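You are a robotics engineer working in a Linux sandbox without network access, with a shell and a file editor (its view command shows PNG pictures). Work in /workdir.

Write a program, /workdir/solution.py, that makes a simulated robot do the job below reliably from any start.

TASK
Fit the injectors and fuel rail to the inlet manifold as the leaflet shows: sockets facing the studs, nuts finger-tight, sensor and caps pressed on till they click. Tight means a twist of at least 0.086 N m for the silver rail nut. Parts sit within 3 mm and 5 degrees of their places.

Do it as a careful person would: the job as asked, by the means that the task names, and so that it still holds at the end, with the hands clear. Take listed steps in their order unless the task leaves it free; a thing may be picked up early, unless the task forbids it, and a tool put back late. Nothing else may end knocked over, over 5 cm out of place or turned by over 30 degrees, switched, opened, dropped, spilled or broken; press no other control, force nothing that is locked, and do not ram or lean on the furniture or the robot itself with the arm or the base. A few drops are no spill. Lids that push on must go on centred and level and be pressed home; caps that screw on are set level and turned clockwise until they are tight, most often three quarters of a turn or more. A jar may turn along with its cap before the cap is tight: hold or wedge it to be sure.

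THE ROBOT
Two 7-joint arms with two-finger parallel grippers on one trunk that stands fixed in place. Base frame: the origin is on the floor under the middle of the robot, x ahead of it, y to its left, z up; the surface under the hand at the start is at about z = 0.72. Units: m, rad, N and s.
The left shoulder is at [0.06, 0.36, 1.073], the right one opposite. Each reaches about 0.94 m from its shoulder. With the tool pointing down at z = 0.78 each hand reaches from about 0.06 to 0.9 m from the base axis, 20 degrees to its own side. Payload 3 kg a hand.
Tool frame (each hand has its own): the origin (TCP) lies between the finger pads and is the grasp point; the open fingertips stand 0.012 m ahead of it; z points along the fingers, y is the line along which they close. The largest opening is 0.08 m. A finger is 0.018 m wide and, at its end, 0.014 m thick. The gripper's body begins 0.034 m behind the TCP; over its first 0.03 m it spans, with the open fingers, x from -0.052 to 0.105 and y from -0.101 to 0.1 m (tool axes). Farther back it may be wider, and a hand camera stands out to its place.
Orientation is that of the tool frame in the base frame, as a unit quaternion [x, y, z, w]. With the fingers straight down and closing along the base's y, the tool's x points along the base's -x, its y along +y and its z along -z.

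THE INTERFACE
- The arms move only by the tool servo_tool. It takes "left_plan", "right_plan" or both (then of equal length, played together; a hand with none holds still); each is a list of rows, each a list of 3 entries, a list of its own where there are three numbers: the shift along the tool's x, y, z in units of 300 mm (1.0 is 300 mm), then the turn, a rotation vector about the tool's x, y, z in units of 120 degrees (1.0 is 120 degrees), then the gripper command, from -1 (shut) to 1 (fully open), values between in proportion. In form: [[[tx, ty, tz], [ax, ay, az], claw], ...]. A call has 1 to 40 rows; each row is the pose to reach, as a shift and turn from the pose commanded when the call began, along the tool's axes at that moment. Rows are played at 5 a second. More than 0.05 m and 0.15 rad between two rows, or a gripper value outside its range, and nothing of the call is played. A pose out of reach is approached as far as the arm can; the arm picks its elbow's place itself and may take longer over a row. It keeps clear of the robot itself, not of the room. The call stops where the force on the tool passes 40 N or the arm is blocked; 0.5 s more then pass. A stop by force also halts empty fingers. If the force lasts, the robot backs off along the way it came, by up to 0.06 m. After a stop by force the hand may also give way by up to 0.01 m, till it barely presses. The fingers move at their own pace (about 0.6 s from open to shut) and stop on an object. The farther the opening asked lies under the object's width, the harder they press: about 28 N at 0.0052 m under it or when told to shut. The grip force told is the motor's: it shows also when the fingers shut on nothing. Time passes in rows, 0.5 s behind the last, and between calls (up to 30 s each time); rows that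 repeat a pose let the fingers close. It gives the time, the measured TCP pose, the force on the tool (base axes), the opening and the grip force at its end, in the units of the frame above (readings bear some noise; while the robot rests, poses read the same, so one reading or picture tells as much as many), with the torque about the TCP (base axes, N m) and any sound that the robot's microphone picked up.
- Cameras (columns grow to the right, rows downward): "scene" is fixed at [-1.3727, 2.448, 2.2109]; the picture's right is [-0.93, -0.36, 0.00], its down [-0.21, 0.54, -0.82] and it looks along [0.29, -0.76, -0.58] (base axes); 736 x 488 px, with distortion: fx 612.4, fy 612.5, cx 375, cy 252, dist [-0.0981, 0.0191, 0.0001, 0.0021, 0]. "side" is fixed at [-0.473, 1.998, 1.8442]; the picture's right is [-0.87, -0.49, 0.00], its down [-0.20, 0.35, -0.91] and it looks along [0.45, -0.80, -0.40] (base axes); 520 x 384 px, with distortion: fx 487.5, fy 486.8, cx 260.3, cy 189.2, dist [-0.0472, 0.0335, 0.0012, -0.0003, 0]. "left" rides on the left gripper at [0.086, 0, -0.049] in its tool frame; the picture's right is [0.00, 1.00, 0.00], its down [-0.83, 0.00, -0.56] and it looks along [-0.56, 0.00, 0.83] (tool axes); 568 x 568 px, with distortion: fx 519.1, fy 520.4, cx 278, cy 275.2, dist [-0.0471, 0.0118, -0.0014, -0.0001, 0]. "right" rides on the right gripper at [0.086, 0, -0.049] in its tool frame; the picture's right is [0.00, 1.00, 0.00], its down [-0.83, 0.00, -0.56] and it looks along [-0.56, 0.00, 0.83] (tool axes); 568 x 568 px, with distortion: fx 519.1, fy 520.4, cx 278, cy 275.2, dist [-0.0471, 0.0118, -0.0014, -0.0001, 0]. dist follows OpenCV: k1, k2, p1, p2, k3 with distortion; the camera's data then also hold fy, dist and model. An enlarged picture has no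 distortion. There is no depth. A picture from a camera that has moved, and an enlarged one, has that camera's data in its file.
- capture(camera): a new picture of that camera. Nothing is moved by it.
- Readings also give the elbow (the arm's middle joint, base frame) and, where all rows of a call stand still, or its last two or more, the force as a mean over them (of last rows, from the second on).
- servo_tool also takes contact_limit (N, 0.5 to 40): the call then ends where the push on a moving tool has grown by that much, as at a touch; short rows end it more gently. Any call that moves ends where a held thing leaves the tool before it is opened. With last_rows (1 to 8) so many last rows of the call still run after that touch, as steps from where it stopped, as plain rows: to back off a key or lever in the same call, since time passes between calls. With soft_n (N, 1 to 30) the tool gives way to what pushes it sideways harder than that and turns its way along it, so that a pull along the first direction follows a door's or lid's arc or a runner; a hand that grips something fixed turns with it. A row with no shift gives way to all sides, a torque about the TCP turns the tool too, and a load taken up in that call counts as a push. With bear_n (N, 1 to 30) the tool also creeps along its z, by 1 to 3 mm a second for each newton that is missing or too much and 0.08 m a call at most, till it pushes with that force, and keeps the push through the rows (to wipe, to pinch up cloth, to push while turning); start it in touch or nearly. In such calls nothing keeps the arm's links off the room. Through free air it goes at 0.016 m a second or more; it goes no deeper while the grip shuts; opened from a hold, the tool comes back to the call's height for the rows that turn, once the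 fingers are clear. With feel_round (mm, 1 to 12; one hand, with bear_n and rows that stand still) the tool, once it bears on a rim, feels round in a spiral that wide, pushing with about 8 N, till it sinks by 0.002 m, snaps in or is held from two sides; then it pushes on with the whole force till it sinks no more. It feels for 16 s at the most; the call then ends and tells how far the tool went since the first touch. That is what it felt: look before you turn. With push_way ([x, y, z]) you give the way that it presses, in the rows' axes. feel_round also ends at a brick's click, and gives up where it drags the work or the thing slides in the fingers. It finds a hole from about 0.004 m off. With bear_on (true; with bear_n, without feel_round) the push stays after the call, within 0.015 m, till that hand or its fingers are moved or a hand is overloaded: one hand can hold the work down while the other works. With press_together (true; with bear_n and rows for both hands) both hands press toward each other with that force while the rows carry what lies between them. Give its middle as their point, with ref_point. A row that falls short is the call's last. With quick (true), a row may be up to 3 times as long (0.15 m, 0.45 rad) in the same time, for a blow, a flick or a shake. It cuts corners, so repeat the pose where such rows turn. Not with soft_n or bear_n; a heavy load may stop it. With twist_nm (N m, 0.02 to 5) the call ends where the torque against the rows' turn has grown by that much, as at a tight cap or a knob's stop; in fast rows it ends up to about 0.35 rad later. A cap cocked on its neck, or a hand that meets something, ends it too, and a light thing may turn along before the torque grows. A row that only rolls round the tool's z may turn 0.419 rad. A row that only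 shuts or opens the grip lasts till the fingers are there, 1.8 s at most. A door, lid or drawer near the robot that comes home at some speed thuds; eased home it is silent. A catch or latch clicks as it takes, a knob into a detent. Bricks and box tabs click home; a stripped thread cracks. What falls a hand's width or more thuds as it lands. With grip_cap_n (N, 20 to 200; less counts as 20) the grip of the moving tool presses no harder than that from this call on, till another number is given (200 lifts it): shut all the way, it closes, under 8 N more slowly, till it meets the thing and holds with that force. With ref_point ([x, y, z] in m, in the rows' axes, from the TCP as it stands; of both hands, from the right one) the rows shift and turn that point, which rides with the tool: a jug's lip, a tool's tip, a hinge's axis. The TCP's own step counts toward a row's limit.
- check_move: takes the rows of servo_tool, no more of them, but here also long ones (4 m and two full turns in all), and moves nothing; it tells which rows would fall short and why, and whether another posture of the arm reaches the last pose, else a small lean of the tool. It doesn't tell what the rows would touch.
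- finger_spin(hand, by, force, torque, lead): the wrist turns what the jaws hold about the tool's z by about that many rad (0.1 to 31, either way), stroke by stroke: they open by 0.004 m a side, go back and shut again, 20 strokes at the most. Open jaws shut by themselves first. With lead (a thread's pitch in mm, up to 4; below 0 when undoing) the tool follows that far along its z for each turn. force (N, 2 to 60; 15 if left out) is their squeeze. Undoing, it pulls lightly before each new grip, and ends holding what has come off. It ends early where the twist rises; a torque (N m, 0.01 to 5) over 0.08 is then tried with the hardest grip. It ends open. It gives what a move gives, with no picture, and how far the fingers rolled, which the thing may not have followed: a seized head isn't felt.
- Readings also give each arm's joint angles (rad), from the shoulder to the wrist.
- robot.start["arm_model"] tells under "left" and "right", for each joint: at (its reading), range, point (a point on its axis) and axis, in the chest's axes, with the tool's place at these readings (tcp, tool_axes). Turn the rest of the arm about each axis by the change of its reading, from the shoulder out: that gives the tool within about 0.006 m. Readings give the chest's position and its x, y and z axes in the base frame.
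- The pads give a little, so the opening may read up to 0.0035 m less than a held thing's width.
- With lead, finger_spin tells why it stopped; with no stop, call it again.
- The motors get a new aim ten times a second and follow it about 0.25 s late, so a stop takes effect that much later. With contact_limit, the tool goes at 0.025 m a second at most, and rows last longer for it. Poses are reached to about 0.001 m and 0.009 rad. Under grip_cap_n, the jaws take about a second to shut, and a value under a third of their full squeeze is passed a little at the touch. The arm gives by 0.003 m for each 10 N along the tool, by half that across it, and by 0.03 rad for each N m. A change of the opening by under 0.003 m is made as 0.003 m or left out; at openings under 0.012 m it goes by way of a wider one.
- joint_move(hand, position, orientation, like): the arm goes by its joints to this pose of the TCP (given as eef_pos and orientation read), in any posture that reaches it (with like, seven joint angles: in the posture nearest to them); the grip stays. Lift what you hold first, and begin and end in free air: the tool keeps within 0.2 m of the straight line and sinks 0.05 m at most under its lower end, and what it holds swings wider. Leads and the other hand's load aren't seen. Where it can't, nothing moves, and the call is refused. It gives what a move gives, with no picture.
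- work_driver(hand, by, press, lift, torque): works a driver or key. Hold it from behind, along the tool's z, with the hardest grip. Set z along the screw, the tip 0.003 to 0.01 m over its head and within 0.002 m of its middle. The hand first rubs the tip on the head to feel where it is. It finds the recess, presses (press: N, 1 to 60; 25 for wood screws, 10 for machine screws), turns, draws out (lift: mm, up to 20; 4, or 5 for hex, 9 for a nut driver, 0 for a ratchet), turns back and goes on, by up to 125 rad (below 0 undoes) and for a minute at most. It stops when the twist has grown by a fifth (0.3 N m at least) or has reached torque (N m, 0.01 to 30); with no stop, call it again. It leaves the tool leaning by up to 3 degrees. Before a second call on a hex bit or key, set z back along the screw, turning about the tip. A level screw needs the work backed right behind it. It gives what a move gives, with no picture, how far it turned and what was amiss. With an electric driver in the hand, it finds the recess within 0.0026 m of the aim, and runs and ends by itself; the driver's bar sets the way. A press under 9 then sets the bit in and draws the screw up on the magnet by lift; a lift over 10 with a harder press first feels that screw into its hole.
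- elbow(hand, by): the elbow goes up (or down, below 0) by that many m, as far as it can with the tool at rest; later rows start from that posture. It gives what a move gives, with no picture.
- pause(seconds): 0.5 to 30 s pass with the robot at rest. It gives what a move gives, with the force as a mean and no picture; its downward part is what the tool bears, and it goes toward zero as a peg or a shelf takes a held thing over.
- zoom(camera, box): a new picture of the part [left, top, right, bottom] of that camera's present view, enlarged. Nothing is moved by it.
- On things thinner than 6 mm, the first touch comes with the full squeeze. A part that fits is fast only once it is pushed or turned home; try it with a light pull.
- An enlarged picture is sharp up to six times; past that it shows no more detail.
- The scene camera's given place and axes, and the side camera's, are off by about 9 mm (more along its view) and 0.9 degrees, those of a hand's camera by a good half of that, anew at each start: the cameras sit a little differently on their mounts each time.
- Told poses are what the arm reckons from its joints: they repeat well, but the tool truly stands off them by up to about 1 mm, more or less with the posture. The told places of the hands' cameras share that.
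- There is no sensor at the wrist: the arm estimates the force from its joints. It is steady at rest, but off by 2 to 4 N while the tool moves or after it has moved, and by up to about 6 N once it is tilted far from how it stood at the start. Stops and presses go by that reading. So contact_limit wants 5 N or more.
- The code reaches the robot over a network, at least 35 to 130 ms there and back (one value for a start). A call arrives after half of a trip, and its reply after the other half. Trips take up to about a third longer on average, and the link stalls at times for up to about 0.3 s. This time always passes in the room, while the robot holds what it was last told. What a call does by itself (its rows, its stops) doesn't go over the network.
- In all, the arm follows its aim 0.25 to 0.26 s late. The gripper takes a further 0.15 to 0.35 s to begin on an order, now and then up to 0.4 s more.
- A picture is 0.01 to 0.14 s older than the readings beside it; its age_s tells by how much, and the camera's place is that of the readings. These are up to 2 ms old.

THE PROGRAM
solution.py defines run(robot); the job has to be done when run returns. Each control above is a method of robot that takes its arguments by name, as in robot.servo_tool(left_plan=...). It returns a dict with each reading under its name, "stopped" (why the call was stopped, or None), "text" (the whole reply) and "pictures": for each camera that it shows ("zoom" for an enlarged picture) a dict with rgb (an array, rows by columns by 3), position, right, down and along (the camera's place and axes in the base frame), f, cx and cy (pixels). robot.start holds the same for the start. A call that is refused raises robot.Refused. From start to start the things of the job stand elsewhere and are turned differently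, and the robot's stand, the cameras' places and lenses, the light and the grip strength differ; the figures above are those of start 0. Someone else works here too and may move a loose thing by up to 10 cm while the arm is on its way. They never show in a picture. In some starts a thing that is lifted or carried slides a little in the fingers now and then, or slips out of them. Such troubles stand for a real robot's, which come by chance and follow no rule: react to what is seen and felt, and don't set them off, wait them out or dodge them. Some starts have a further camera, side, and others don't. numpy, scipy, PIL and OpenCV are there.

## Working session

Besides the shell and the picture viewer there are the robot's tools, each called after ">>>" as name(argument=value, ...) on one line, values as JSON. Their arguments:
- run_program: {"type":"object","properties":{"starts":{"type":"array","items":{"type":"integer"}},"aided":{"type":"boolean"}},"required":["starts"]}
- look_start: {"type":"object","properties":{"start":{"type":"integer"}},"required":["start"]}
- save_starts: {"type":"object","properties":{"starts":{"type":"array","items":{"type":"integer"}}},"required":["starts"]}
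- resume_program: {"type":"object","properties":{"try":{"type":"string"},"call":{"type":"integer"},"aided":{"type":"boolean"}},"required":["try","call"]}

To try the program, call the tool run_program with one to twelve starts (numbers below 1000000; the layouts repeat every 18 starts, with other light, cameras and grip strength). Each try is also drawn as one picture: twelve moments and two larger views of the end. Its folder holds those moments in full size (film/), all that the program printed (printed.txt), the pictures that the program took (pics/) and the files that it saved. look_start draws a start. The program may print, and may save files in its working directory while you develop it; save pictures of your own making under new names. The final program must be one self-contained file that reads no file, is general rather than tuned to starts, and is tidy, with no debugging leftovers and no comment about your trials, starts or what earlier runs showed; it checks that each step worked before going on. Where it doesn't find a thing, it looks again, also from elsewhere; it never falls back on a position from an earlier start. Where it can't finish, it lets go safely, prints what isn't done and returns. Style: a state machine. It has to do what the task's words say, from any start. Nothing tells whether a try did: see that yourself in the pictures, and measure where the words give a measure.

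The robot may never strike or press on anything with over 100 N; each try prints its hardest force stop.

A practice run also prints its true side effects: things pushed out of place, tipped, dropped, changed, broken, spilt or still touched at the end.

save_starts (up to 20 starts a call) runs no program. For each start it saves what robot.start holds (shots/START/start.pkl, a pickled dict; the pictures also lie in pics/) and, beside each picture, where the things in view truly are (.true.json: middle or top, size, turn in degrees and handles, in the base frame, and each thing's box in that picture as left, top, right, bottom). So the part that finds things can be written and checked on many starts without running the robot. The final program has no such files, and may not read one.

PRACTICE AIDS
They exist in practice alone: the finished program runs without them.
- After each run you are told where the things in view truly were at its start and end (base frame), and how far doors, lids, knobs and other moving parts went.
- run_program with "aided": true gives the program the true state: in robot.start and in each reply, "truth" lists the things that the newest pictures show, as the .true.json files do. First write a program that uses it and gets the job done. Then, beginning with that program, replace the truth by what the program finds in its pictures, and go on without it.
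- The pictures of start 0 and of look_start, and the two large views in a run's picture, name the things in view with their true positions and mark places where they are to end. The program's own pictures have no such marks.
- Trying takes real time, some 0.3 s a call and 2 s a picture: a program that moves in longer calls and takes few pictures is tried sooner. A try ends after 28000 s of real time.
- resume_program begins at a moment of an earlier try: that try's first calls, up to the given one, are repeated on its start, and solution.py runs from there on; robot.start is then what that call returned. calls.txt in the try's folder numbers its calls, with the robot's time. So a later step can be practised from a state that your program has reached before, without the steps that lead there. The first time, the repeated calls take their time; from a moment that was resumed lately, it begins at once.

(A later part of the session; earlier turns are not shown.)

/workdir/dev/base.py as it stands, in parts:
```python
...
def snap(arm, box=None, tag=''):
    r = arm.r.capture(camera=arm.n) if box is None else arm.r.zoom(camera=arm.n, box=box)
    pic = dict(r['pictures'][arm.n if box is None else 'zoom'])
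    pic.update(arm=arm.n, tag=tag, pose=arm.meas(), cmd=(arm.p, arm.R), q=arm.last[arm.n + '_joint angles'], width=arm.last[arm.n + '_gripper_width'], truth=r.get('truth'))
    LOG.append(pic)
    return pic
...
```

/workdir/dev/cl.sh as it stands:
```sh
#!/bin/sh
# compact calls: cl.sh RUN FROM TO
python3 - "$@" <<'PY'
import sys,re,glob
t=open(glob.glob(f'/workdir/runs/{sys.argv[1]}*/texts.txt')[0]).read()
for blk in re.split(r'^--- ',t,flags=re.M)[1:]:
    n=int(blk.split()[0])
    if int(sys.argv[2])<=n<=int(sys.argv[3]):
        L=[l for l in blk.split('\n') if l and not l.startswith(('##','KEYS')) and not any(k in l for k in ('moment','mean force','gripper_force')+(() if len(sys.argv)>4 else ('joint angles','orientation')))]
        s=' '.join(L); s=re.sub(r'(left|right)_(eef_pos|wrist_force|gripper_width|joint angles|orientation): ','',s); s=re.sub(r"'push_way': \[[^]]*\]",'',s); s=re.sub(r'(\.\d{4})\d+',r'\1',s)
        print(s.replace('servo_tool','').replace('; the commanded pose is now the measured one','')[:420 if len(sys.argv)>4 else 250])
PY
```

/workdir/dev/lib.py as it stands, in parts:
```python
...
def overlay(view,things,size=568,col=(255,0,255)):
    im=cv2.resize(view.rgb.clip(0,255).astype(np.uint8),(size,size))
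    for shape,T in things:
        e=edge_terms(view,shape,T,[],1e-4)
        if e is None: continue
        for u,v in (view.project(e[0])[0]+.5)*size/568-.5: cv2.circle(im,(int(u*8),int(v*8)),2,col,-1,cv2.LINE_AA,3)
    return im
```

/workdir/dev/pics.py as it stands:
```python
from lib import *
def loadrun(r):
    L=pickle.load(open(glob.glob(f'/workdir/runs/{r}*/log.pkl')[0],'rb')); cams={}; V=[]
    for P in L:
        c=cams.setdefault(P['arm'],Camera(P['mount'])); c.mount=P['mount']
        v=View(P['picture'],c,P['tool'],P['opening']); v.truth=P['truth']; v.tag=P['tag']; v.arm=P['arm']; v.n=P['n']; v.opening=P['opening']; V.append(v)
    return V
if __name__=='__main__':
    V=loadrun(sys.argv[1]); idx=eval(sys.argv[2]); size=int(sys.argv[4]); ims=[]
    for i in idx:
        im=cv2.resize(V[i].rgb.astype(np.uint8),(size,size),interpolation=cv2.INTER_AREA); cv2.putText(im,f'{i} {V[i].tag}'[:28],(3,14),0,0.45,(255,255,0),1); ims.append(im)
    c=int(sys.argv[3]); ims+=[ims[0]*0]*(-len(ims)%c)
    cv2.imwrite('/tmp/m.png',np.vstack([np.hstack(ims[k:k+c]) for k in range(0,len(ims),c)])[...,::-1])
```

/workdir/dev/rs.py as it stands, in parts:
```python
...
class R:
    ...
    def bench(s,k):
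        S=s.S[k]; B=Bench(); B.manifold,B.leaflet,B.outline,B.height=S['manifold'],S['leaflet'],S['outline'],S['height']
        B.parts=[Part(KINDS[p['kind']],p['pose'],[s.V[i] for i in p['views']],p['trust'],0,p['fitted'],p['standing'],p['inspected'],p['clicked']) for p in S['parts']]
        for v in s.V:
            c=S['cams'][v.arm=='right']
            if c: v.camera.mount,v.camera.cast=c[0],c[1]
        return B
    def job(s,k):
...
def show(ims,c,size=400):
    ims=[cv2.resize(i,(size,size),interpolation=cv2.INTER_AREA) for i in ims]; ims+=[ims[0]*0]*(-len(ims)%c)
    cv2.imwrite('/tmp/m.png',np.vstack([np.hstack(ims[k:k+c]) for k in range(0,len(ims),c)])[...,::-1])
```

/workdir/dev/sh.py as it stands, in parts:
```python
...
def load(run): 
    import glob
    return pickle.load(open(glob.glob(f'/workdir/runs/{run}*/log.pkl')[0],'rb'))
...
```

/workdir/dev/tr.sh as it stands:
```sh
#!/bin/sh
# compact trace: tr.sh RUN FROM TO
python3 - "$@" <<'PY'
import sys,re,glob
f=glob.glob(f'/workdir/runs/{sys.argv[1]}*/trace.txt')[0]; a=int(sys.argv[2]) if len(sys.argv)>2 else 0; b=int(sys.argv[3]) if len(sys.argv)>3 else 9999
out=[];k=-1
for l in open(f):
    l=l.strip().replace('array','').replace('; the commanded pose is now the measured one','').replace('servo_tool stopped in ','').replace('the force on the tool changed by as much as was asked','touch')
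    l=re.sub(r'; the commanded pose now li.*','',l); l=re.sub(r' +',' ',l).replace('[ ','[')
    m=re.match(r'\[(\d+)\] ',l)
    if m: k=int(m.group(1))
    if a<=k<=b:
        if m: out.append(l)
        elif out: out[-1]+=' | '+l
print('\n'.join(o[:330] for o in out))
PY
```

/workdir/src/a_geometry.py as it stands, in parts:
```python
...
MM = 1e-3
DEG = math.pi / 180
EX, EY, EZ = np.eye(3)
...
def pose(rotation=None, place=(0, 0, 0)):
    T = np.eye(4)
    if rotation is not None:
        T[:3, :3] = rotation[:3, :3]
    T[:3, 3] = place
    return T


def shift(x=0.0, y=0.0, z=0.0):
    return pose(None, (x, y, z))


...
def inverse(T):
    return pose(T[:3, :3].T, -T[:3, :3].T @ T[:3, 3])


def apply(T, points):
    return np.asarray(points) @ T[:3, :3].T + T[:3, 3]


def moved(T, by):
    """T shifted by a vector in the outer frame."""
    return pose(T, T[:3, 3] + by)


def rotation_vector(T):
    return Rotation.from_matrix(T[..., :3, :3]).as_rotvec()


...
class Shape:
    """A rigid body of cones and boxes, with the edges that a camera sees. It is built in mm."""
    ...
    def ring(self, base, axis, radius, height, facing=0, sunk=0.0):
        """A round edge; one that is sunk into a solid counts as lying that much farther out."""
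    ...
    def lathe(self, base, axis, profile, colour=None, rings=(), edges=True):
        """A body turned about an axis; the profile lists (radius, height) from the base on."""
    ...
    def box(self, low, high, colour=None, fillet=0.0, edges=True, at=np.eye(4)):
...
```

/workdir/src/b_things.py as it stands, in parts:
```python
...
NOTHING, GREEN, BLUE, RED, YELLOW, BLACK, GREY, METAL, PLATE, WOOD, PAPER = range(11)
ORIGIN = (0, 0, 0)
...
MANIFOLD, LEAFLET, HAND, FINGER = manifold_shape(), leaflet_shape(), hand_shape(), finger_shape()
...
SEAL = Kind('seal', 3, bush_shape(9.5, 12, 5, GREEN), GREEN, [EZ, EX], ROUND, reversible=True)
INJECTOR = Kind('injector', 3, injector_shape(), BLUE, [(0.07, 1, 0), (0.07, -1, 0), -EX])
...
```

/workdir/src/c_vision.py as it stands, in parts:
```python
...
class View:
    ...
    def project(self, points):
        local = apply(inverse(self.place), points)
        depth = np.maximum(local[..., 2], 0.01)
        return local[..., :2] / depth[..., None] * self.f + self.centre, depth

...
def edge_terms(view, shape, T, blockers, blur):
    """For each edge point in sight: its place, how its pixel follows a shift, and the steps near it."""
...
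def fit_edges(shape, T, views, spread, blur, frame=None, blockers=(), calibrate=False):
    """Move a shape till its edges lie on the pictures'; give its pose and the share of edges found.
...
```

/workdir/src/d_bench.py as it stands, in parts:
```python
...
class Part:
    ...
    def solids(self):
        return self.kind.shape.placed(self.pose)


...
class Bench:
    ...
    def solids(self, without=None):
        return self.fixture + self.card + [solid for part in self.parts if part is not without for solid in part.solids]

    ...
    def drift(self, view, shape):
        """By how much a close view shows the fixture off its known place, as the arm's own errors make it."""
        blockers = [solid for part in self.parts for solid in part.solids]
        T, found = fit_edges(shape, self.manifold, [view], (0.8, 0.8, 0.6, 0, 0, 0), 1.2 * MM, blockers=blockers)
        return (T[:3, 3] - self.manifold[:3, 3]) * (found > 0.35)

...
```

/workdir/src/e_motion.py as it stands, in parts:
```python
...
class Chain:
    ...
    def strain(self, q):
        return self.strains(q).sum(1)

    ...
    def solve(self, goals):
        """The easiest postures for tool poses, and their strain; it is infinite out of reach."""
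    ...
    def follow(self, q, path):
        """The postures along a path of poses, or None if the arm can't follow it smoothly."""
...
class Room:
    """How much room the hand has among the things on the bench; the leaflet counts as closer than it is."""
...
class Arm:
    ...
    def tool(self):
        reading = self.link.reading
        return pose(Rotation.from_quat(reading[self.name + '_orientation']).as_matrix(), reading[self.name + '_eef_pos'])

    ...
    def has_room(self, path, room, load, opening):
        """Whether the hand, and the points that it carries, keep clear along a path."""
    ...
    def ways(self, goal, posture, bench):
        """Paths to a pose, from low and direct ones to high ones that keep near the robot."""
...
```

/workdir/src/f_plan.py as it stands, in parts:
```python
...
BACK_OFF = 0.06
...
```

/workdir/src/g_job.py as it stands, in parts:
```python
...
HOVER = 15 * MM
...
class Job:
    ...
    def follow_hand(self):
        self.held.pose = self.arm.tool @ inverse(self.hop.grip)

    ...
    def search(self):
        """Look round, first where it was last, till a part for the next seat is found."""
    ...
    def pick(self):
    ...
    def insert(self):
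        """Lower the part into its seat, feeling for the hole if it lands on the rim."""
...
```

```bash
cd /workdir; grep -h -A8 "^--- .* joint_move" runs/016*/texts.txt | grep "like\|joint angles\|^t:" | sed -E "s/.*--- ([0-9]+ [a-z_]+) .*'like': (\[[^]]*\]).*/\1 \2/; s/(\.[0-9]{2})[0-9]+/\1/g" | paste - - - | cut -c1-200; cat > /tmp/t5.py <<'EOF'
import sys; sys.path.insert(0,'/workdir/dev')
from rs import *
r=R('016_start26')
for k in (27,64,37,105):
    j=r.job(k); h=j.hop; arm=h.arm; B=j.bench
    goal=moved(h.target@h.grip,((h.seat.way*MM if h.seat else 0)+HOVER)*EZ) if j.held else h.pick@shift(z=-BACK_OFF)
    if j.held: j.follow_hand()
    room=Room(B,j.held)
    (q,),(st,)=arm.chain.solve(goal[None]); print(k,goal[:3,3],goal[:3,2],'solve',q,st,'now',arm.joints)
    for path in list(arm.ways(goal,q,B))[:5]:
        ok=arm.has_room(path,room,None,j.hop.opening); P=arm.chain.follow(arm.joints,path)
        print('   ',len(path),ok,None if P is None else (P[-1],arm.chain.strain(P[-1:])))
EOF
python3 /tmp/t5.py; dev/tr.sh 016_start31 0 40 | grep -v "release$\|pick$" | tail -22
```

```text
19 calibrate [1.22, 0.64, -0.55, 1.41, 0.33, 1.18, 1.77]	t: 24.9	right_joint angles: [1.20, 0.63, -0.51, 1.41, 0.30, 1.17, 1.79]
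129 approach [0.97, -0.55, -0.71, 2.69, -0.67, 0.93, 2.01]	t: 205.9	left_joint angles: [0.89, -0.52, -0.64, 2.69, -0.62, 0.91, 1.98]
141 carry [-0.37, -0.01, 0.37, 2.56, 2.45, 0.90, 0.36]	t: 233.2	left_joint angles: [-0.11, -0.01, 0.11, 2.56, 2.45, 0.90, 0.36]
19 calibrate [1.20, 0.69, -0.55, 1.34, 0.35, 1.21, 1.76]	t: 25.0	right_joint angles: [1.18, 0.68, -0.51, 1.34, 0.32, 1.20, 1.77]
25 calibrate [0.76, 0.20, 0.08, 2.03, -0.21, 0.79, 0.99]	t: 33.0	right_joint angles: [0.76, 0.20, 0.08, 2.03, -0.21, 0.79, 0.99]
122 carry [-1.79, 0.72, 2.14, 2.64, -0.71, 1.09, 0.81]	t: 196.6	left_joint angles: [-1.76, 0.75, 2.12, 2.64, -0.74, 1.11, 0.84]
130 approach [-1.89, 0.89, 2.12, 2.77, -0.92, 0.95, 0.87]	t: 207.8	left_joint angles: [-1.89, 0.91, 2.12, 2.77, -0.94, 0.96, 0.89]
134 approach [0.85, 0.23, -1.02, 2.11, 0.02, 0.86, 1.73]	t: 223.5	left_joint angles: [0.83, 0.23, -1.00, 2.11, 0.01, 0.86, 1.74]
179 approach [-1.27, 0.84, 1.88, 2.54, -0.90, 0.94, 0.38]	t: 314.8	left_joint angles: [-1.27, 0.84, 1.89, 2.55, -0.89, 0.94, 0.38]
298 carry [-0.72, 0.31, 1.25, 2.21, -0.82, 0.61, 1.06]	t: 541.3	left_joint angles: [-0.68, 0.27, 1.21, 2.22, -0.77, 0.58, 1.03]
333 approach [-1.89, 0.89, 2.12, 2.77, -0.92, 0.95, 0.87]	t: 601.7	left_joint angles: [-1.88, 0.90, 2.11, 2.76, -0.93, 0.96, 0.89]
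337 approach [-1.86, 0.89, 2.11, 2.76, -0.93, 0.96, 0.90]	t: 609.5	left_joint angles: [-1.85, 0.90, 2.11, 2.75, -0.94, 0.97, 0.91]
401 approach [-0.28, -0.52, -0.07, 2.51, -0.04, 1.15, -0.33]	t: 708.7	left_joint angles: [-0.28, -0.52, -0.07, 2.51, -0.04, 1.15, -0.33]
549 approach [-0.34, -0.53, 0.04, 2.84, 0.68, 0.77, -1.69]	t: 1227.5	left_joint angles: [-0.36, -0.53, 0.06, 2.84, 0.7, 0.78, -1.70]
571 approach [-0.25, 0.13, 0.03, 2.09, -0.00, 0.91, -0.74]	t: 1259.8	left_joint angles: [-0.25, 0.13, 0.02, 2.08, -0.00, 0.92, -0.74]
19 calibrate [1.17, 0.82, -0.53, 1.11, 0.38, 1.30, 1.81]	t: 25.5	right_joint angles: [1.15, 0.81, -0.50, 1.11, 0.36, 1.30, 1.82]
58 approach [-2.04, 0.87, 2.12, 2.69, -0.79, 1.15, 0.18]	t: 100.3	left_joint angles: [-2.01, 0.90, 2.10, 2.69, -0.81, 1.17, 0.20]
19 calibrate [1.09, 0.79, -0.53, 1.15, 0.37, 1.28, 1.73]	t: 25.0	right_joint angles: [1.1, 0.79, -0.53, 1.15, 0.37, 1.28, 1.73]
141 approach [-1.53, 0.96, 1.63, 2.05, -1.08, 1.52, -3.19]	t: 220.0	left_joint angles: [-1.54, 0.93, 1.62, 2.05, -1.05, 1.49, -3.20]
27 [0.42 0.24 0.75] [ 0.    0.03 -1.  ] solve [-0.83  0.68  0.9   2.58 -1.42  0.55  1.26] 0.28606224707111305 now [ 0.21  1.09 -0.37  1.18  0.39  0.97  0.87]
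    11 False (array([ 0.53,  0.38, -0.13,  2.71,  0.23,  0.07,  0.11]), array([1.05]))
    12 True (array([ 0.53,  0.38, -0.13,  2.71,  0.22,  0.07,  0.12]), array([1.06]))
    14 True (array([ 0.54,  0.38, -0.13,  2.71,  0.24,  0.07,  0.11]), array([1.05]))
    15 True (array([ 0.53,  0.38, -0.13,  2.71,  0.23,  0.07,  0.11]), array([1.05]))
    17 True (array([ 0.54,  0.38, -0.13,  2.71,  0.25,  0.07,  0.1 ]), array([1.05]))
64 [0.58 0.08 0.87] [ 0. -0. -1.] solve [ 0.45  0.42  0.04  2.07 -0.03  0.65  0.51] 0.02541563485911106 now [-2.22 -0.65  2.26  2.16  0.81  0.7   1.56]
    19 True None
    19 True None
    20 True (array([-2.15, -0.47,  2.64,  2.06,  0.35,  0.69,  0.26]), array([1.06]))
    20 True (array([-2.15, -0.47,  2.64,  2.06,  0.35,  0.69,  0.26]), array([1.06]))
    20 True (array([-2.15, -0.47,  2.64,  2.06,  0.35,  0.69,  0.26]), array([1.06]))
37 [0.39 0.25 0.8 ] [ 0.17 -0.08 -0.98] solve [-1.28  0.7   1.18  2.78 -1.77  0.53  1.44] 0.7975725171870605 now [-0.88  0.48  1.02  2.64 -1.05  0.52  1.03]
    2 True None
    4 True None
    4 True None
    6 True None
    7 True None
105 [0.39 0.25 0.8 ] [ 0.17 -0.08 -0.98] solve [-1.28  0.7   1.18  2.78 -1.77  0.53  1.44] 0.7974720727480893 now [-0.6  -0.53  0.21  2.51  0.12  1.15 -0.47]
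    10 True (array([-0.15,  0.24,  0.62,  2.91,  0.73, -0.21, -0.35]), array([2.95]))
    11 True None
    14 True (array([-0.07,  0.2 ,  0.46,  2.95,  0.38, -0.2 , -0.07]), array([3.06]))
    11 True None
    14 True (array([-0.07,  0.2 ,  0.46,  2.95,  0.38, -0.2 , -0.07]), array([3.06]))
[18] t130 c81 p24 choose
[19] t130 c81 p24 inspect | refit (([-0. , 0. , 0.3]), '19 deg', 'trust 0.64')
[20] t139 c85 p26 choose
[21] t139 c85 p26 inspect | refit (([-1.3, 0.1, 11.5]), '4 deg', 'trust 0.85')
[22] t148 c89 p28 choose | r seal at [-2 0 66] -> SEAT c7.6 th12 pick21 tip7 w19+14
[23] t148 c89 p28 approach | refit (([0.1, -0. , -0. ]), '0 deg', 'trust 0.83') | r seal at [-2 0 66] -> SEAT c7.5 th12 pick21 tip7 w19+14
[25] t168 c100 p29 carry | in_hand truth-guess [-1.1 0.3 -0.7] truth-fit [9.3 0.5 5.1] tilt 1 fit 56 yaw 53.0 | slide [-10.3 -0.2 -4.8] [0.3 56.2 -0.1] drift [-0.4 -0.1 0.3] open 15.0
[26] t174 c102 p30 carry | 103 row 16 (right hand): the force on the tool passed its limit at 42 N (the readings are from after th | TROUBLE stopped in row 16 (right hand): the force on the tool passed its limit at 42 N (the readings are from after the stop)
[27] t178 c103 p30 recover
[28] t181 c104 p30 carry | 105 row 5 (right hand): the force on the tool passed its limit at 40 N (the readings are from after the | TROUBLE stopped in row 5 (right hand): the force on the tool passed its limit at 40 N (the readings are from after the stop)
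[29] t183 c105 p30 recover
[30] t186 c106 p30 carry | 107 row 5 (right hand): the force on the tool passed its limit at 40 N (the readings are from after the | TROUBLE stopped in row 5 (right hand): the force on the tool passed its limit at 40 N (the readings are from after the stop)
[31] t187 c107 p30 recover
[32] t190 c108 p30 carry | 109 row 5 (right hand): the force on the tool passed its limit at 40 N (the readings are from after the | TROUBLE stopped in row 5 (right hand): the force on the tool passed its limit at 40 N (the readings are from after the stop)
[33] t192 c109 p30 recover
[34] t194 c110 p30 carry | 111 row 5 (right hand): the force on the tool passed its limit at 41 N (the readings are from after the | TROUBLE stopped in row 5 (right hand): the force on the tool passed its limit at 41 N (the readings are from after the stop)
[35] t196 c111 p30 recover | 112 row 1 (right hand): the force on the tool passed its limit at 40 N (the readings are from after the
[36] t197 c112 p30 carry | 113 row 3 (right hand): the force on the tool passed its limit at 40 N (the readings are from after the | TROUBLE stopped in row 3 (right hand): the force on the tool passed its limit at 40 N (the readings are from after the stop)
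[37] t198 c113 p30 recover
[38] t201 c114 p30 carry | 115 row 5 (right hand): the force on the tool passed its limit at 40 N (the readings are from after the | TROUBLE stopped in row 5 (right hand): the force on the tool passed its limit at 40 N (the readings are from after the stop)
[39] t202 c115 p30 recover
[40] t206 c116 p30 carry | 117 row 4 (right hand): the force on the tool passed its limit at 40 N (the readings are from after the | TROUBLE stopped in row 4 (right hand): the force on the tool passed its limit at 40 N (the readings are from after the stop)
```

```bash
cd /workdir; dev/tr.sh 016_start34 0 400 | grep -n "not home\|near_seat\|refit\|search\|left the" | cut -c1-260 | tail -32; dev/tr.sh 016_start31 10 18 | cut -c1-260; grep -n "joint angles" runs/016_start26/texts.txt | awk -F'[][]' '{split($2,a,","); if (a[6]<0.3) print $0}' | head -20
```

```text
4:[3] t50 c36 p16 approach | refit (([0.2, 0.7, 0.2]), '82 deg', 'trust 0.86') | r seal at [-112 -44 6] -> SEAT c3.1 th0 pick0 tip7 w19+14
10:[9] t95 c58 p19 check | near_seat seal (([0.6, -0. , 1.6]), ([1.7, 0.9, 0.1]))
12:[11] t95 c59 p20 approach | refit (([0.9, 0.1, 0.2]), '34 deg', 'trust 0.89') | l seal at [-43 277 7] -> SEAT c3.2 th0 pick0 tip7 w19+14
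18:[17] t129 c82 p23 check | near_seat seal (([-0.5, -0.1, -10.4]), ([-10.7, 44.8, -17.2]))
20:[19] t129 c83 p24 inspect | refit (([0.1, 0.4, 1. ]), '0 deg', 'trust 0.81')
22:[21] t137 c87 p26 inspect | refit (([-2. , 0.2, 12.2]), '17 deg', 'trust 0.86')
24:[23] t146 c91 p28 approach | refit (([-0.1, 0. , 0.1]), '0 deg', 'trust 0.82') | l seal at [-3 0 66] -> SEAT c5.1 th0 pick32 tip7 w19+14
30:[29] t174 c113 p31 check | near_seat seal (([0.8, -0.1, -1.8]), ([0.1, 1. , 0. ]))
32:[31] t174 c114 p32 approach | refit (([-0. , 0. , -0.1]), '22 deg', 'trust 0.60') | l seal at [164 347 7] -> SEAT c3.2 th0 pick0 tip7 w19+14
33:[32] t179 c116 p33 approach | refit (([-0.1, 0.2, -0.1]), '17 deg', 'trust 0.70') | l seal at [163 347 7] -> SEAT c3.2 th0 pick0 tip7 w19+14
39:[38] t207 c138 p36 check | near_seat seal (([-0.1, 0.1, 1.8]), ([-0.1, 0.2, 0. ]))
41:[40] t207 c139 p37 approach | refit (([0.3, 0.5, 0.2]), '0 deg', 'trust 0.38') | l injector at [-56 429 9] -> holder(35, 215) c2.9 th80 pick11 tip55 w30+14
47:[46] t255 c162 p39 approach | refit (([1. , 1.1, 0. ]), '0 deg', 'trust 0.32') | l injector at [36 216 59] -> SEAT c0.6 th0 pick0 tip47 w17+14
73:[72] t447 c242 p48 check | near_seat injector (([0.7, -0.1, -1. ]), ([0.4, 1.4, 9. ]))
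75:[74] t447 c243 p49 approach | refit (([-0. , -0. , 0.1]), '0 deg', 'trust 0.26') | l injector at [0 -78 98] -> SEAT c0.6 th12 pick13 tip47 w17+14
80:[79] t472 c263 p51 check | near_seat injector (([0. , 0.2, -0.9]), ([-0.2, 0.7, 0.1]))
82:[81] t472 c264 p52 approach | refit (([0.5, 0.4, 0. ]), '3 deg', 'trust 0.49') | l injector at [-62 340 9] -> holder(35, 215) c2.8 th80 pick11 tip55 w30+14
88:[87] t520 c286 p54 approach | refit (([0.5, 0.4, -0.1]), '0 deg', 'trust 0.32') | l injector at [36 215 59] -> SEAT c0.6 th0 pick0 tip53 w17+14
[10] t93 c56 p20 choose | l seal at [-193 206 7] -> SEAT c3.5 th0 pick0 tip7 w19+14
[11] t93 c56 p20 approach | refit (([1.1, -0.4, 0. ]), '4 deg', 'trust 0.87') | l seal at [-192 205 7] -> SEAT c3.4 th0 pick0 tip7 w19+14
[12] t103 c60 p21 pick
[13] t114 c68 p21 carry | in_hand truth-guess [-0.1 -0.2 1.5] truth-fit [-6. -0.1 5.6] tilt 1 fit 30 yaw -123.0 | slide [-3.5 0.1 -4.8] [-0. 29.7 -0. ] drift [-0.1 -0.3 0.2] open 15.2
[14] t120 c70 p22 carry | in_hand truth-guess [-2.9 0.5 7.5] truth-fit [-2.7 0.5 7.1] tilt 30 fit 1 yaw -120.0 | slide [-0.7 0. 0.2] [0.1 1.1 0. ] drift [-0.2 -0.3 0.2] open 15.2
[15] t122 c72 p23 insert | left -1.6
[16] t127 c77 p23 release
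[17] t130 c80 p23 check | near_seat seal (([-0.9, -0.1, -8.8]), ([-1.7, 36.6, -10.2]))
[18] t130 c81 p24 choose
2:KEYS ['chest axes', 'chest position', "left joints allow a turn about the tool's z of", 'left_eef_pos', 'left_elbow', 'left_gripper_force', 'left_gripper_width', 'left_joint angles', 'left_moment', 'left_orientation', 'left_wrist_force', 'pictures', 'right_eef_pos', 'right_elbow', 'right_gripper_force', 'right_gripper_width', 'right_joint angles', 'right_moment', 'right_orientation', 'right_wrist_force', 'stopped', 't', 'text', 'truth']
450:left_joint angles: [0.639, 0.199, -0.283, 2.763, 0.274, 0.195, -0.026]
465:left_joint angles: [0.548, 0.232, -0.194, 2.754, 0.309, 0.164, -0.211]
474:left_joint angles: [0.464, 0.361, -0.087, 2.712, 0.382, 0.079, -0.264]
483:left_joint angles: [0.45, 0.361, -0.072, 2.717, 0.387, 0.063, -0.276]
492:left_joint angles: [0.445, 0.36, -0.07, 2.714, 0.387, 0.075, -0.278]
501:left_joint angles: [0.447, 0.36, -0.07, 2.714, 0.391, 0.075, -0.272]
510:left_joint angles: [0.431, 0.419, -0.045, 2.697, 0.398, 0.026, -0.271]
520:left_joint angles: [0.428, 0.421, -0.045, 2.698, 0.393, 0.026, -0.278]
529:left_joint angles: [0.559, 0.272, -0.188, 2.745, 0.321, 0.134, -0.213]
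676:left_joint angles: [0.353, 0.501, -0.103, 2.377, 0.176, 0.272, -0.979]
685:left_joint angles: [0.339, 0.499, -0.089, 2.382, 0.183, 0.265, -0.995]
694:left_joint angles: [0.354, 0.501, -0.103, 2.375, 0.176, 0.272, -0.977]
703:left_joint angles: [0.353, 0.501, -0.101, 2.375, 0.173, 0.272, -0.983]
712:left_joint angles: [0.326, 0.546, -0.075, 2.363, 0.19, 0.236, -0.997]
722:left_joint angles: [0.326, 0.546, -0.075, 2.363, 0.192, 0.236, -0.993]
1096:left_joint angles: [-1.136, 0.049, 1.306, 2.967, -0.433, -0.017, 0.534]
2536:left_joint angles: [-1.724, -0.693, 2.339, 2.178, 0.991, 0.293, -0.164]
2548:left_joint angles: [-1.724, -0.693, 2.339, 2.178, 0.993, 0.293, -0.166]
2586:left_joint angles: [-1.693, -0.675, 2.302, 2.196, 0.995, 0.284, -0.173]
```

```bash
cd /workdir; cat > /tmp/t6.py <<'EOF'
import sys; sys.path.insert(0,'/workdir/dev')
from rs import *
ims=[]
for run,k in (('016_start26',5),('016_start26',12),('016_start31',25)):
    r=R(run); j=r.job(k); S=r.S[k]; v=r.V[S['pics']]; part=j.held; T=v.tool@inverse(j.hop.grip)
    c=v.project(apply(T,(0,0,.006)))[0]; im=overlay(v,[(SEAL.shape,T)],1136).astype(np.float32); u,w=(c*2).astype(int)
    ims.append(np.clip(im[max(w-170,0):w+170,u-170:u+170]*2,0,255).astype(np.uint8))
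show(ims,3,400)
EOF
python3 /tmp/t6.py
```

```text
(no output)
```

View /tmp/m.png

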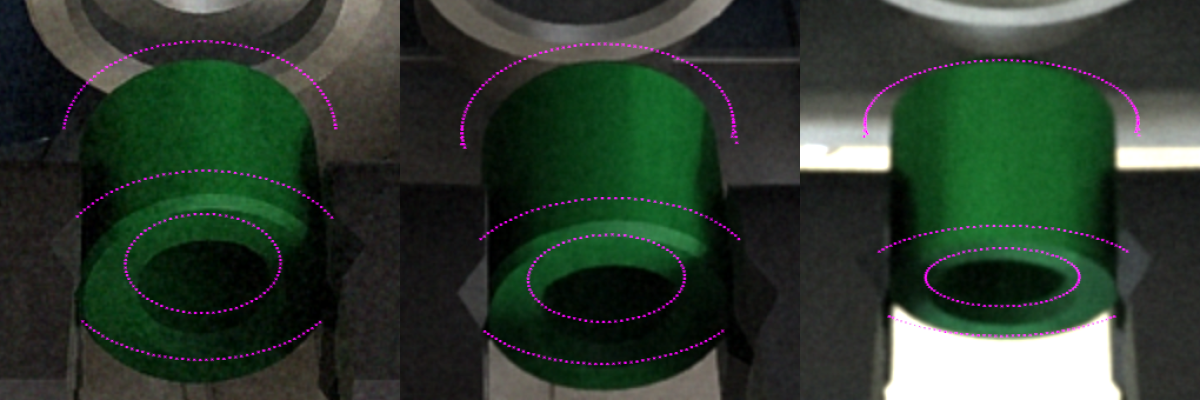

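```bash
cd /workdir; cat > /tmp/t7.py <<'EOF'
import sys; sys.path.insert(0,'/workdir/dev')
from rs import *
ims=[]
r=R('016_start26')
for k in (54,103,113):
    j=r.job(k); S=r.S[k]; v=r.V[S['pics']]; part=j.hop.part; B=j.bench
    T=moved(part.pose,B.drift(v,MANIFOLD)); im=overlay(v,[(INJECTOR.shape,T)],1136).astype(np.float32)
    ims.append(np.clip(im[200:940,200:940]*1.8,0,255).astype(np.uint8))
show(ims,3,520)
EOF
python3 /tmp/t7.py
```

```text
(no output)
```

View /tmp/m.png

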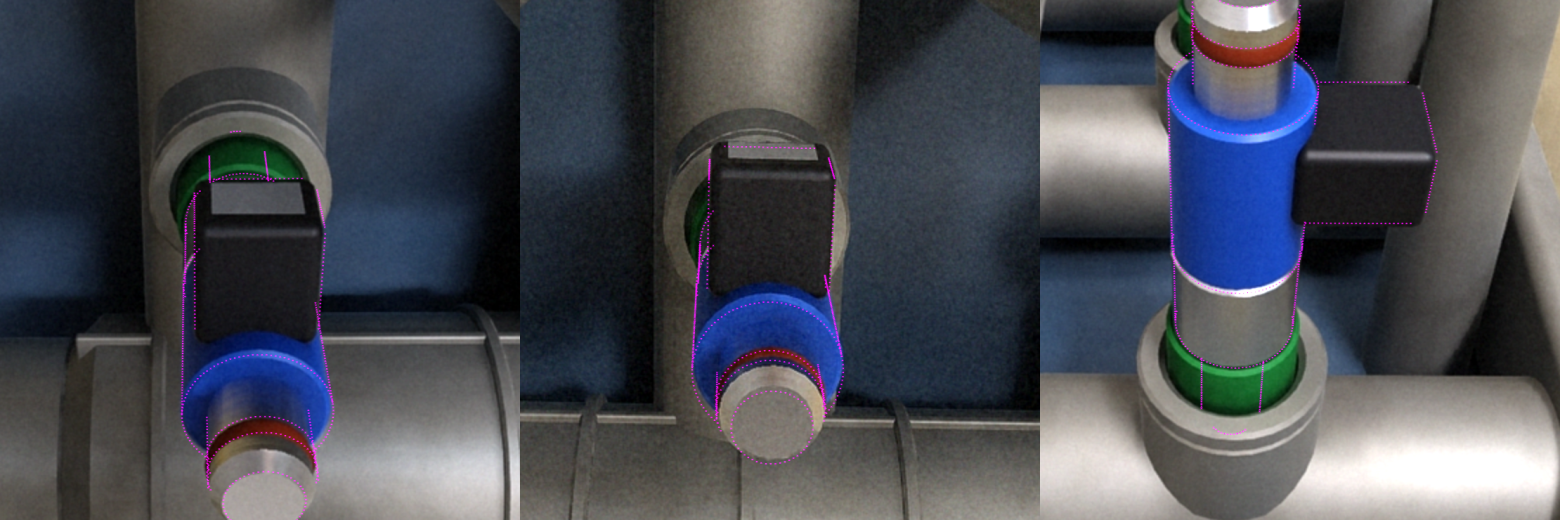

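```bash
cd /workdir; cat > /tmp/t8.py <<'EOF'
import sys; sys.path.insert(0,'/workdir/dev')
from rs import *
data=[]
for run,ks in (('016_start26',(54,103,113)),('016_start34',(79,))):
  r=R(run)
  for k in ks:
    j=r.job(k); S=r.S[k]; v=r.V[S['pics']]; part=j.hop.part; B=j.bench
    data.append((v,moved(part.pose,B.drift(v,MANIFOLD)),B.solids(part)))
  for k,S in enumerate(r.S):
    if S['state']=='carry' and S['hop'] and S['parts'][S['held']]['kind']==1 and r.S[k+1]['state']=='insert' and k<66 :
        j=r.job(k+1); v=r.V[S['pics']]; data.append((v,v.tool@inverse(j.hop.grip),j.bench.solids(j.held)))
print(len(data))
def mk(p):
    shape = Shape(0.5)
    shape.lathe(ORIGIN, EZ, [(3.5, 0), (4.55, 1.5), (4.55, 24), (p['rc'], 24), (p['rc'], p['zb'])], METAL, (0, 3))
    shape.lathe(ORIGIN, EZ, [(p['rb'], p['zb']), (p['rb'], p['zt']-p['c']),(p['rb']-p['c'],p['zt'])], BLUE, (0, 1,2))
    shape.lathe(ORIGIN, EZ, [(p['rs'], p['zt']), (p['rs'], p['zs']), (p['rt'], 80)], METAL, (1,2))
    shape.ring(ORIGIN, EZ, p['rr'], p['r0']).ring(ORIGIN, EZ, p['rr'], p['r1'])
    return shape.box((-p['sx'], -p['sy'], p['s0']), (-6, p['sy'], p['s1']), BLACK, fillet=p['f'])
p=dict(rc=8.3,zb=40,rb=8.5,zt=66,c=.8,rs=5.7,zs=78,rt=4.2,rr=5.8,r0=73.5,r1=76,sx=22,sy=7,s0=50.3,s1=62.1,f=1.5)
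def score(p,poses):
    sh=mk(p); tot=0
    for (v,_,kn),T in zip(data,poses):
        e=edge_terms(v,sh,T,kn,.2*MM); _,_,w,(o,wt)=e
        tot+=(wt*np.exp(-.5*(o/w[:,None])**2)).max(1).sum()
    return tot
for it in range(3):
    sh=mk(p); poses=[fit_edges(sh,T,[v],(.5,.5,.4 if i<3 else 1,1,1,3),1*MM,blockers=kn)[0] for i,(v,T,kn) in enumerate(data)]
    best=score(p,poses)
    for key in p:
        for d in (.3,-.3,.12,-.12):
            q=dict(p); q[key]+=d; s=score(q,poses)
            if s>best*1.001: best,p=s,q
    print(best,{k:round(v,2) for k,v in p.items()})
sh=mk(p)
for v,T,kn in data:
    for s in (INJECTOR.shape,sh):
        X,f=fit_edges(s,T,[v],(.7,.7,2,2,2,5),1.5*MM,blockers=kn); print((apply(X,INJECTOR.key)-apply(T,INJECTOR.key))*1e3,rotation_vector(inverse(T)@X)/DEG,round(f,2),end='   ')
    print()
EOF
python3 /tmp/t8.py
```

```text
14
5320.649775745503 {'rc': 8.42, 'zb': 40.3, 'rb': 8.5, 'zt': 66, 'c': 0.62, 'rs': 5.52, 'zs': 77.82, 'rt': 4.2, 'rr': 5.8, 'r0': 73.8, 'r1': 76, 'sx': 21.88, 'sy': 7, 's0': 50.18, 's1': 62.1, 'f': 1.5}
5454.778783469799 {'rc': 8.42, 'zb': 40.3, 'rb': 8.5, 'zt': 66, 'c': 0.62, 'rs': 5.52, 'zs': 77.82, 'rt': 4.2, 'rr': 5.8, 'r0': 73.8, 'r1': 76.3, 'sx': 21.76, 'sy': 7, 's0': 50.06, 's1': 62.1, 'f': 1.5}
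5485.250372951183 {'rc': 8.42, 'zb': 40.3, 'rb': 8.5, 'zt': 66, 'c': 0.62, 'rs': 5.52, 'zs': 77.82, 'rt': 4.2, 'rr': 5.8, 'r0': 73.8, 'r1': 76.6, 'sx': 21.76, 'sy': 7, 's0': 50.06, 's1': 62.1, 'f': 1.5}
[ 0.89 -0.01 -1.41] [-0.03  1.65  0.11] 0.57   [ 0.16 -0.06 -0.37] [0.09 0.89 0.03] 0.59   
[-0.22  0.08 -1.5 ] [-0.16  1.04 -0.19] 0.6   [-0.43  0.08 -0.5 ] [ 0.02  0.21 -0.17] 0.66   
[ 0.08  0.13 -0.2 ] [ 0.86 -0.13 -0.59] 0.55   [0.06 0.28 0.46] [-0.76 -0.08 -1.85] 0.64   
[-0.02  0.02 -0.07] [ 0.13 -0.02  0.24] 0.61   [ 0.49 -0.42  0.12] [-1.55  0.31 -2.23] 0.72   
[-0.52  0.03  0.44] [-0.13 -0.21  0.32] 0.53   [-0.58  0.    0.62] [-0.08 -0.64  0.19] 0.63   
[-0.11 -0.06  0.01] [ 0.31 -0.02  0.47] 0.62   [0.36 0.2  0.34] [-1.25 -0.05 -1.65] 0.71   
[ 0.03  0.22 -0.86] [-0.25  0.68  0.14] 0.55   [-0.35  0.22 -0.04] [-0.19  0.24  0.14] 0.65   
[0.01 0.   0.01] [-0.01 -0.01 -0.04] 0.56   [-0.19  0.06  0.42] [-0.26 -0.01  0.24] 0.62   
[-0.15 -0.01  0.13] [ 0.02 -0.08 -0.06] 0.61   [-0.14 -0.04  0.21] [ 0.02 -0.2  -0.13] 0.65   
[ 0.03  0.04 -0.02] [-0.03 -0.    0.27] 0.59   [-0.1  -0.01  0.2 ] [-0.02 -0.45  0.11] 0.68   
[ 0.06  0.09 -0.06] [-0.12  0.05  5.02] 0.65   [ 0.12  0.04 -0.01] [-0.09 -0.13  4.95] 0.75   
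[ 0.43  0.06 -0.36] [-0.09  0.3   5.29] 0.66   [ 0.48  0.04 -0.29] [-0.08  0.17  5.25] 0.75   
[ 0.88  0.03 -0.75] [-0.    0.99  5.57] 0.6   [ 0.84  0.   -0.51] [-0.01  0.54  5.51] 0.73   
[ 0.41 -0.03 -0.29] [0.04 0.24 7.12] 0.62   [ 0.4  -0.04 -0.21] [-0.   -0.09  7.21] 0.72   
```

```bash
cd /workdir; cat > /tmp/t9.py <<'EOF'
import sys,re; sys.path.insert(0,'/workdir/dev')
from rs import *
for run in ('016_start26','016_start34'):
    S=pickle.load(open(f'/workdir/runs/{run}/snap.pkl','rb')); t=open(f'/workdir/runs/{run}/texts.txt').read(); C={}
    for blk in re.split(r'^--- ',t,flags=re.M)[1:]:
        m=re.search(r'eef_pos: (\[.*\])',blk); o=re.search(r'orientation: (\[.*\])',blk)
        if m: C[int(blk.split()[0])]=(blk.split('\n')[0],pose(Rotation.from_quat(eval(o.group(1))).as_matrix(),eval(m.group(1))))
    for k,s in enumerate(S[:-1]):
        if s['state'] in('pick','insert') and (run[-2:]=='26' and not 67<k<95):
            G=s['hop']['pick'] if s['state']=='pick' else s['home']; out=[]
            for n in range(s['call'],S[k+1]['call']+(s['state']=='insert')-1):
                e=(inverse(G)@C[n][1]); d=e[:3,3]*1e3 if s['state']=='pick' else (C[n][1][:3,3]-G[:3,3])*1e3
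                out.append(('c' if 'contact' in C[n][0] else ' ')+'%4.1f,%4.1f,%3.0f'%tuple(d))
            print(s['state'][0],' '.join(out))
EOF
python3 /tmp/t9.py
```

```text
Traceback (most recent call last):
  File "/tmp/t9.py", line 12, in <module>
    e=(inverse(G)@C[n][1]); d=e[:3,3]*1e3 if s['state']=='pick' else (C[n][1][:3,3]-G[:3,3])*1e3
                  ~^^^
KeyError: 41
```

```bash
cd /workdir; sed -i "s/range(s\['call'\],S\[k+1\]\['call'\]+(s\['state'\]=='insert')-1)/range(s['call']+1,S[k+1]['call']+2*(s['state']=='insert')-1)/" /tmp/t9.py; python3 /tmp/t9.py | head -44
```

```text
p  -0.1,-0.5,-50 c-0.8, 0.8,-16   0.1,-0.3,-16   0.2,-0.3,-16 c 0.1, 0.7, -0
i c-0.1,-0.2,  7  -0.1,-0.2,  7  -0.2,-0.3,  6  -0.2,-0.1,  7 c 0.6, 0.4,  1
p   0.1, 0.9,-50 c-0.4, 0.1,-16  -0.1, 0.1,-16  -0.1, 0.0,-16  -0.2, 0.0,-16 c 0.2,-0.1, -1
i c-0.2,-0.5,  7   0.1,-0.7,  7  -0.3, 0.4,  7  -0.3, 0.0,  8 c 0.6,-0.1, -2
p  -1.6, 0.4,-50 c 0.8, 0.5,-16   0.2,-0.7,-16  -0.3, 0.1,-16  -0.2, 0.1,-16 c-0.2, 0.1, -0
i c-0.7,-0.0,  7   0.4, 0.3,  7  -0.6,-0.0,  7   0.4,-0.3,  7 c 0.1, 0.1, -0
p   0.9,-0.5,-50 c-0.3,-0.4,-16   0.5, 0.5,-15  -0.5,-0.4,-17   0.5, 0.4,-15 c-0.1, 0.1,  0
p  -0.3,-0.3,-51 c-0.2, 0.4,-16   0.1,-0.2,-16   0.0,-0.5,-16  -0.0, 0.5,-16 c-0.4,-0.4, -1
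i c-0.1,-0.0, 27 c-0.8,-0.1, 23   0.3, 1.4, -1
p  -0.6, 0.3,-50 c-0.4, 0.5,-15   0.3,-0.3,-17   0.5, 0.2,-15  -0.5, 0.0,-16 c-0.1, 0.2,  0
i c 0.2, 1.0, 27   0.3, 0.1, 27  -0.6,-0.2, 27   0.1, 0.1, 27 c 0.6,-0.1, -0
p  -0.5, 0.1,-50 c 0.4, 0.6,-16  -0.7, 0.2,-16   0.8,-0.4,-16  -0.0,-0.4,-16 c 0.0,-0.1,  0
i c 1.0, 0.1, 28  -0.2,-0.5, 27  -0.2,-0.4, 27  -0.3, 1.1, 28 c-0.4,-0.6,  0
p   0.1,-0.4,-50 c 0.9,-0.3,-16  -0.1,-0.2,-16 c-1.2, 0.1,  0
i c-0.1, 0.4, 27   0.5,-0.3, 27  -0.1, 0.4, 27  -0.4, 0.1, 27 c 0.4,-0.1, 20  -1.4,-4.7, 11 c-1.3,-4.6, 11
p   0.6,-0.2,-49 c 0.2, 0.7,-16  -0.1,-0.2,-16 c-0.7,-0.3,  0
i c 0.1, 0.6, 27  -0.1, 0.3, 27   0.3,-0.7, 27   0.0, 0.1, 27 c 0.0, 0.1, -1
p   0.1,-0.5,-51 c-0.2, 0.4,-16  -0.2, 0.7,-16   0.4, 0.0,-16  -0.2,-0.0,-16 c 0.3, 0.0, -1
i c 0.1,-0.2, 27 c 0.3, 0.5, -1
p  -0.5, 0.2,-50 c-0.2,-0.6,-16   0.4, 0.6,-16   0.1,-0.6,-16   0.3, 0.2,-16 c-0.1,-0.1, -0
i c 0.4, 0.3, 49   0.4,-0.0, 50  -0.4,-0.4, 48   0.1,-0.1, 49 c 0.1, 0.1, -0
p  -0.1,-0.0,-51 c 0.3,-0.4,-15   0.2,-0.5,-16  -0.7, 0.3,-16   0.7, 0.3,-16 c-0.5,-0.3, -0
i c 0.4,-0.5, 49   0.1, 0.3, 50  -0.2, 0.4, 49   0.0,-0.5, 48 c 0.0,-0.1, -0
p  -0.4,-0.6,-51 c 0.2,-1.0,-16   0.3, 0.5,-16   0.4, 0.4,-16  -0.1,-0.6,-16 c-0.0, 0.5,  1
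i c-0.2, 0.3, 19  -0.0, 0.3, 18   0.2,-1.0, 20  -0.3, 0.1, 19 c-0.1, 0.2,  0
p  -0.8, 0.3,-50 c 0.8,-0.6,-16  -0.5,-0.2,-17  -0.1, 1.1,-16   0.4,-0.2,-15 c-0.1,-0.6, -1
p   0.2, 0.5,-49 c-0.4, 0.2,-16   0.5,-0.2,-15   0.0, 0.6,-17   0.4,-0.6,-16 c-0.9, 0.5,  0
i c 0.5,-0.5, 16  -0.0,-0.8, 14  -0.4, 0.5, 15  -0.2,-0.0, 15 c 0.6, 0.1,  7
p   0.1,-0.4,-50 c-0.1, 0.6,-16  -0.1,-0.5,-16  -0.1,-0.5,-16  -0.1, 0.5,-16 c-0.4,-0.6,  0
i c 0.6,-0.1, 15  -0.4,-0.5, 15  -0.6, 0.5, 15   0.5,-0.3, 15 c 0.0, 0.0,  8
p  -0.5, 0.8,-51 c 0.6,-0.4,-16  -0.1, 0.0,-16 c-0.1, 0.6, -0
i c 0.1, 0.5, 15   0.4,-0.7, 15  -0.1, 0.8, 15  -0.1, 0.8, 15 c 0.4,-0.4,  1   1.0,-0.3, -0
p  -0.2,-1.0,-50 c 0.0, 0.8,-16   0.1,-0.2,-16   0.1,-0.2,-16 c-0.4,-0.2, -0
i c-0.1, 0.3, 15  -0.3, 0.3, 14  -0.0,-0.7, 16   0.4, 0.7, 15 c 0.3,-0.0,  1   1.0,-0.1, -0
p   0.2, 0.1,-50 c-0.3, 0.4,-16  -0.5, 0.2,-16   0.3,-0.4,-17   0.3,-0.4,-16 c-0.5, 0.2,  1
i c 0.4, 0.1, 17   0.1, 0.3, 15  -0.7,-0.5, 16   0.3, 0.2, 16 c 0.2,-0.4, -2
p   0.2, 0.9,-50 c-0.2,-0.5,-16  -0.2,-0.5,-16  -0.2, 0.3,-16 c 0.5,-0.4, -0
i c-0.1,-0.2, 16   0.1, 0.6, 16   0.3,-0.5, 16   0.2,-0.5, 15 c-0.3, 0.4, 10  -1.2, 0.5,  1  -1.1, 0.4,  0  -1.6, 0.2, -1
```

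```bash
cd /workdir; dev/cl.sh 016_start26 454 468 | grep -v "{'right_plan': 2}"; dev/cl.sh 016_start26 487 500 | grep finger_spin; grep -A14 "^--- 462 " runs/016_start26/texts.txt; grep -h KEYS runs/016_start26/texts.txt | grep -v "times;"| tail -8
```

```text
454 insert  {'right_plan': 4, 'contact_limit': 6} t: 782.9 [0.5394, 0.0416, 0.8858] [-0.1, -1.5, -0.8] 0.0124 stopped in row 4 (right hand): the force on the tool changed by as much as was asked; the commanded pose now lies on the row's line, as far 
455 tighten finger_spin {'hand': 'right', 'by': 15.5, 'lead': 1.25, 'torque': 0.13} t: 842.3 [0.5386, 0.0412, 0.8841] [-0.2, -2.7, -1.4] 0.0214 fingers rolled: 15.499 strokes: 7
456 tighten  {'right_plan': 1, 'contact_limit': 8} t: 843.1 [0.5386, 0.0415, 0.883] [-0.8, -2.0, -1.0] 0.0214
457 tighten finger_spin {'hand': 'right', 'by': 15.5, 'lead': 1.25, 'torque': 0.13} t: 903.0 [0.5383, 0.0412, 0.8806] [1.1, -2.2, -1.3] 0.0214 fingers rolled: 15.499 strokes: 7
458 tighten  {'right_plan': 1, 'contact_limit': 8} t: 903.7 [0.5392, 0.0412, 0.8797] [1.2, -2.6, -0.4] 0.0214
462 tighten finger_spin {'hand': 'right', 'by': 15.5, 'lead': 1.25, 'torque': 0.13} t: 941.7 [0.5385, 0.0411, 0.8782] [-0.9, -2.4, -0.5] 0.0216 fingers rolled: 6.545 strokes: 5 stopped: the twist at the wrist rose to the torque asked for
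463 tighten  {'right_plan': 1, 'contact_limit': 8} t: 942.4 [0.5386, 0.0412, 0.8786] [0.4, -1.0, -0.1] 0.0216
467 tighten finger_spin {'hand': 'right', 'by': 15.5, 'lead': 1.25, 'torque': 0.13} t: 957.0 [0.5386, 0.0421, 0.8779] [-0.9, -1.2, -0.4] 0.0216 fingers rolled: 0.035 strokes: 2 stopped: the twist at the wrist rose to the torque asked for
488 tighten finger_spin {'hand': 'right', 'by': 15.5, 'lead': 1.25, 'torque': 0.13} t: 1030.7 [0.5384, 0.1189, 0.8821] [0.2, -1.3, 0.5] 0.0216 fingers rolled: 15.499 strokes: 6
490 tighten finger_spin {'hand': 'right', 'by': 15.5, 'lead': 1.25, 'torque': 0.13} t: 1091.0 [0.5379, 0.1189, 0.881] [-1.3, -1.4, -0.6] 0.0214 fingers rolled: 15.499 strokes: 6
495 tighten finger_spin {'hand': 'right', 'by': 15.5, 'lead': 1.25, 'torque': 0.13} t: 1136.9 [0.5383, 0.1184, 0.8778] [0.5, -2.1, -0.2] 0.0216 fingers rolled: 6.877 strokes: 5 stopped: the twist at the wrist rose to the torque asked for
500 tighten finger_spin {'hand': 'right', 'by': 15.5, 'lead': 1.25, 'torque': 0.13} t: 1152.2 [0.5381, 0.1192, 0.879] [-1.4, -1.8, -0.1] 0.0216 fingers rolled: 0.035 strokes: 2 stopped: the twist at the wrist rose to the torque asked for
--- 462 tighten finger_spin {'hand': 'right', 'by': 15.5, 'lead': 1.25, 'torque': 0.13}
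t: 941.7
right_eef_pos: [0.5385, 0.0411, 0.8782]
right_orientation: [-0.62, 0.784, -0.001, -0.015]
right_wrist_force: [-0.9, -2.4, -0.5]
right_mean force: [-1.03, -2.43, -0.55]
right_moment: [0.33, 0.09, 0.22]
right_gripper_width: 0.0216
right_gripper_force: 0.1
right_joint angles: [0.49, 0.499, 0.222, 1.904, -0.152, 0.784, -0.541]
fingers rolled: 6.545
strokes: 5
stopped: the twist at the wrist rose to the torque asked for
##      462 finger_spin the twist at the wrist rose to the torque asked for 
--- 463 tighten servo_tool {'right_plan': 1, 'contact_limit': 8}
KEYS ['stopped in row 3 (left hand)']
KEYS ['the left tool went since the first touch']
KEYS ['stopped in row 6 (left hand)']
KEYS ['stopped in row 11 (left hand)']
KEYS ['stopped in row 5 (right hand)']
KEYS ['heard', 'stopped in row 9 (right hand)']
KEYS ['stopped in row 4 (right hand)']
KEYS ['fingers rolled', 'strokes']
```

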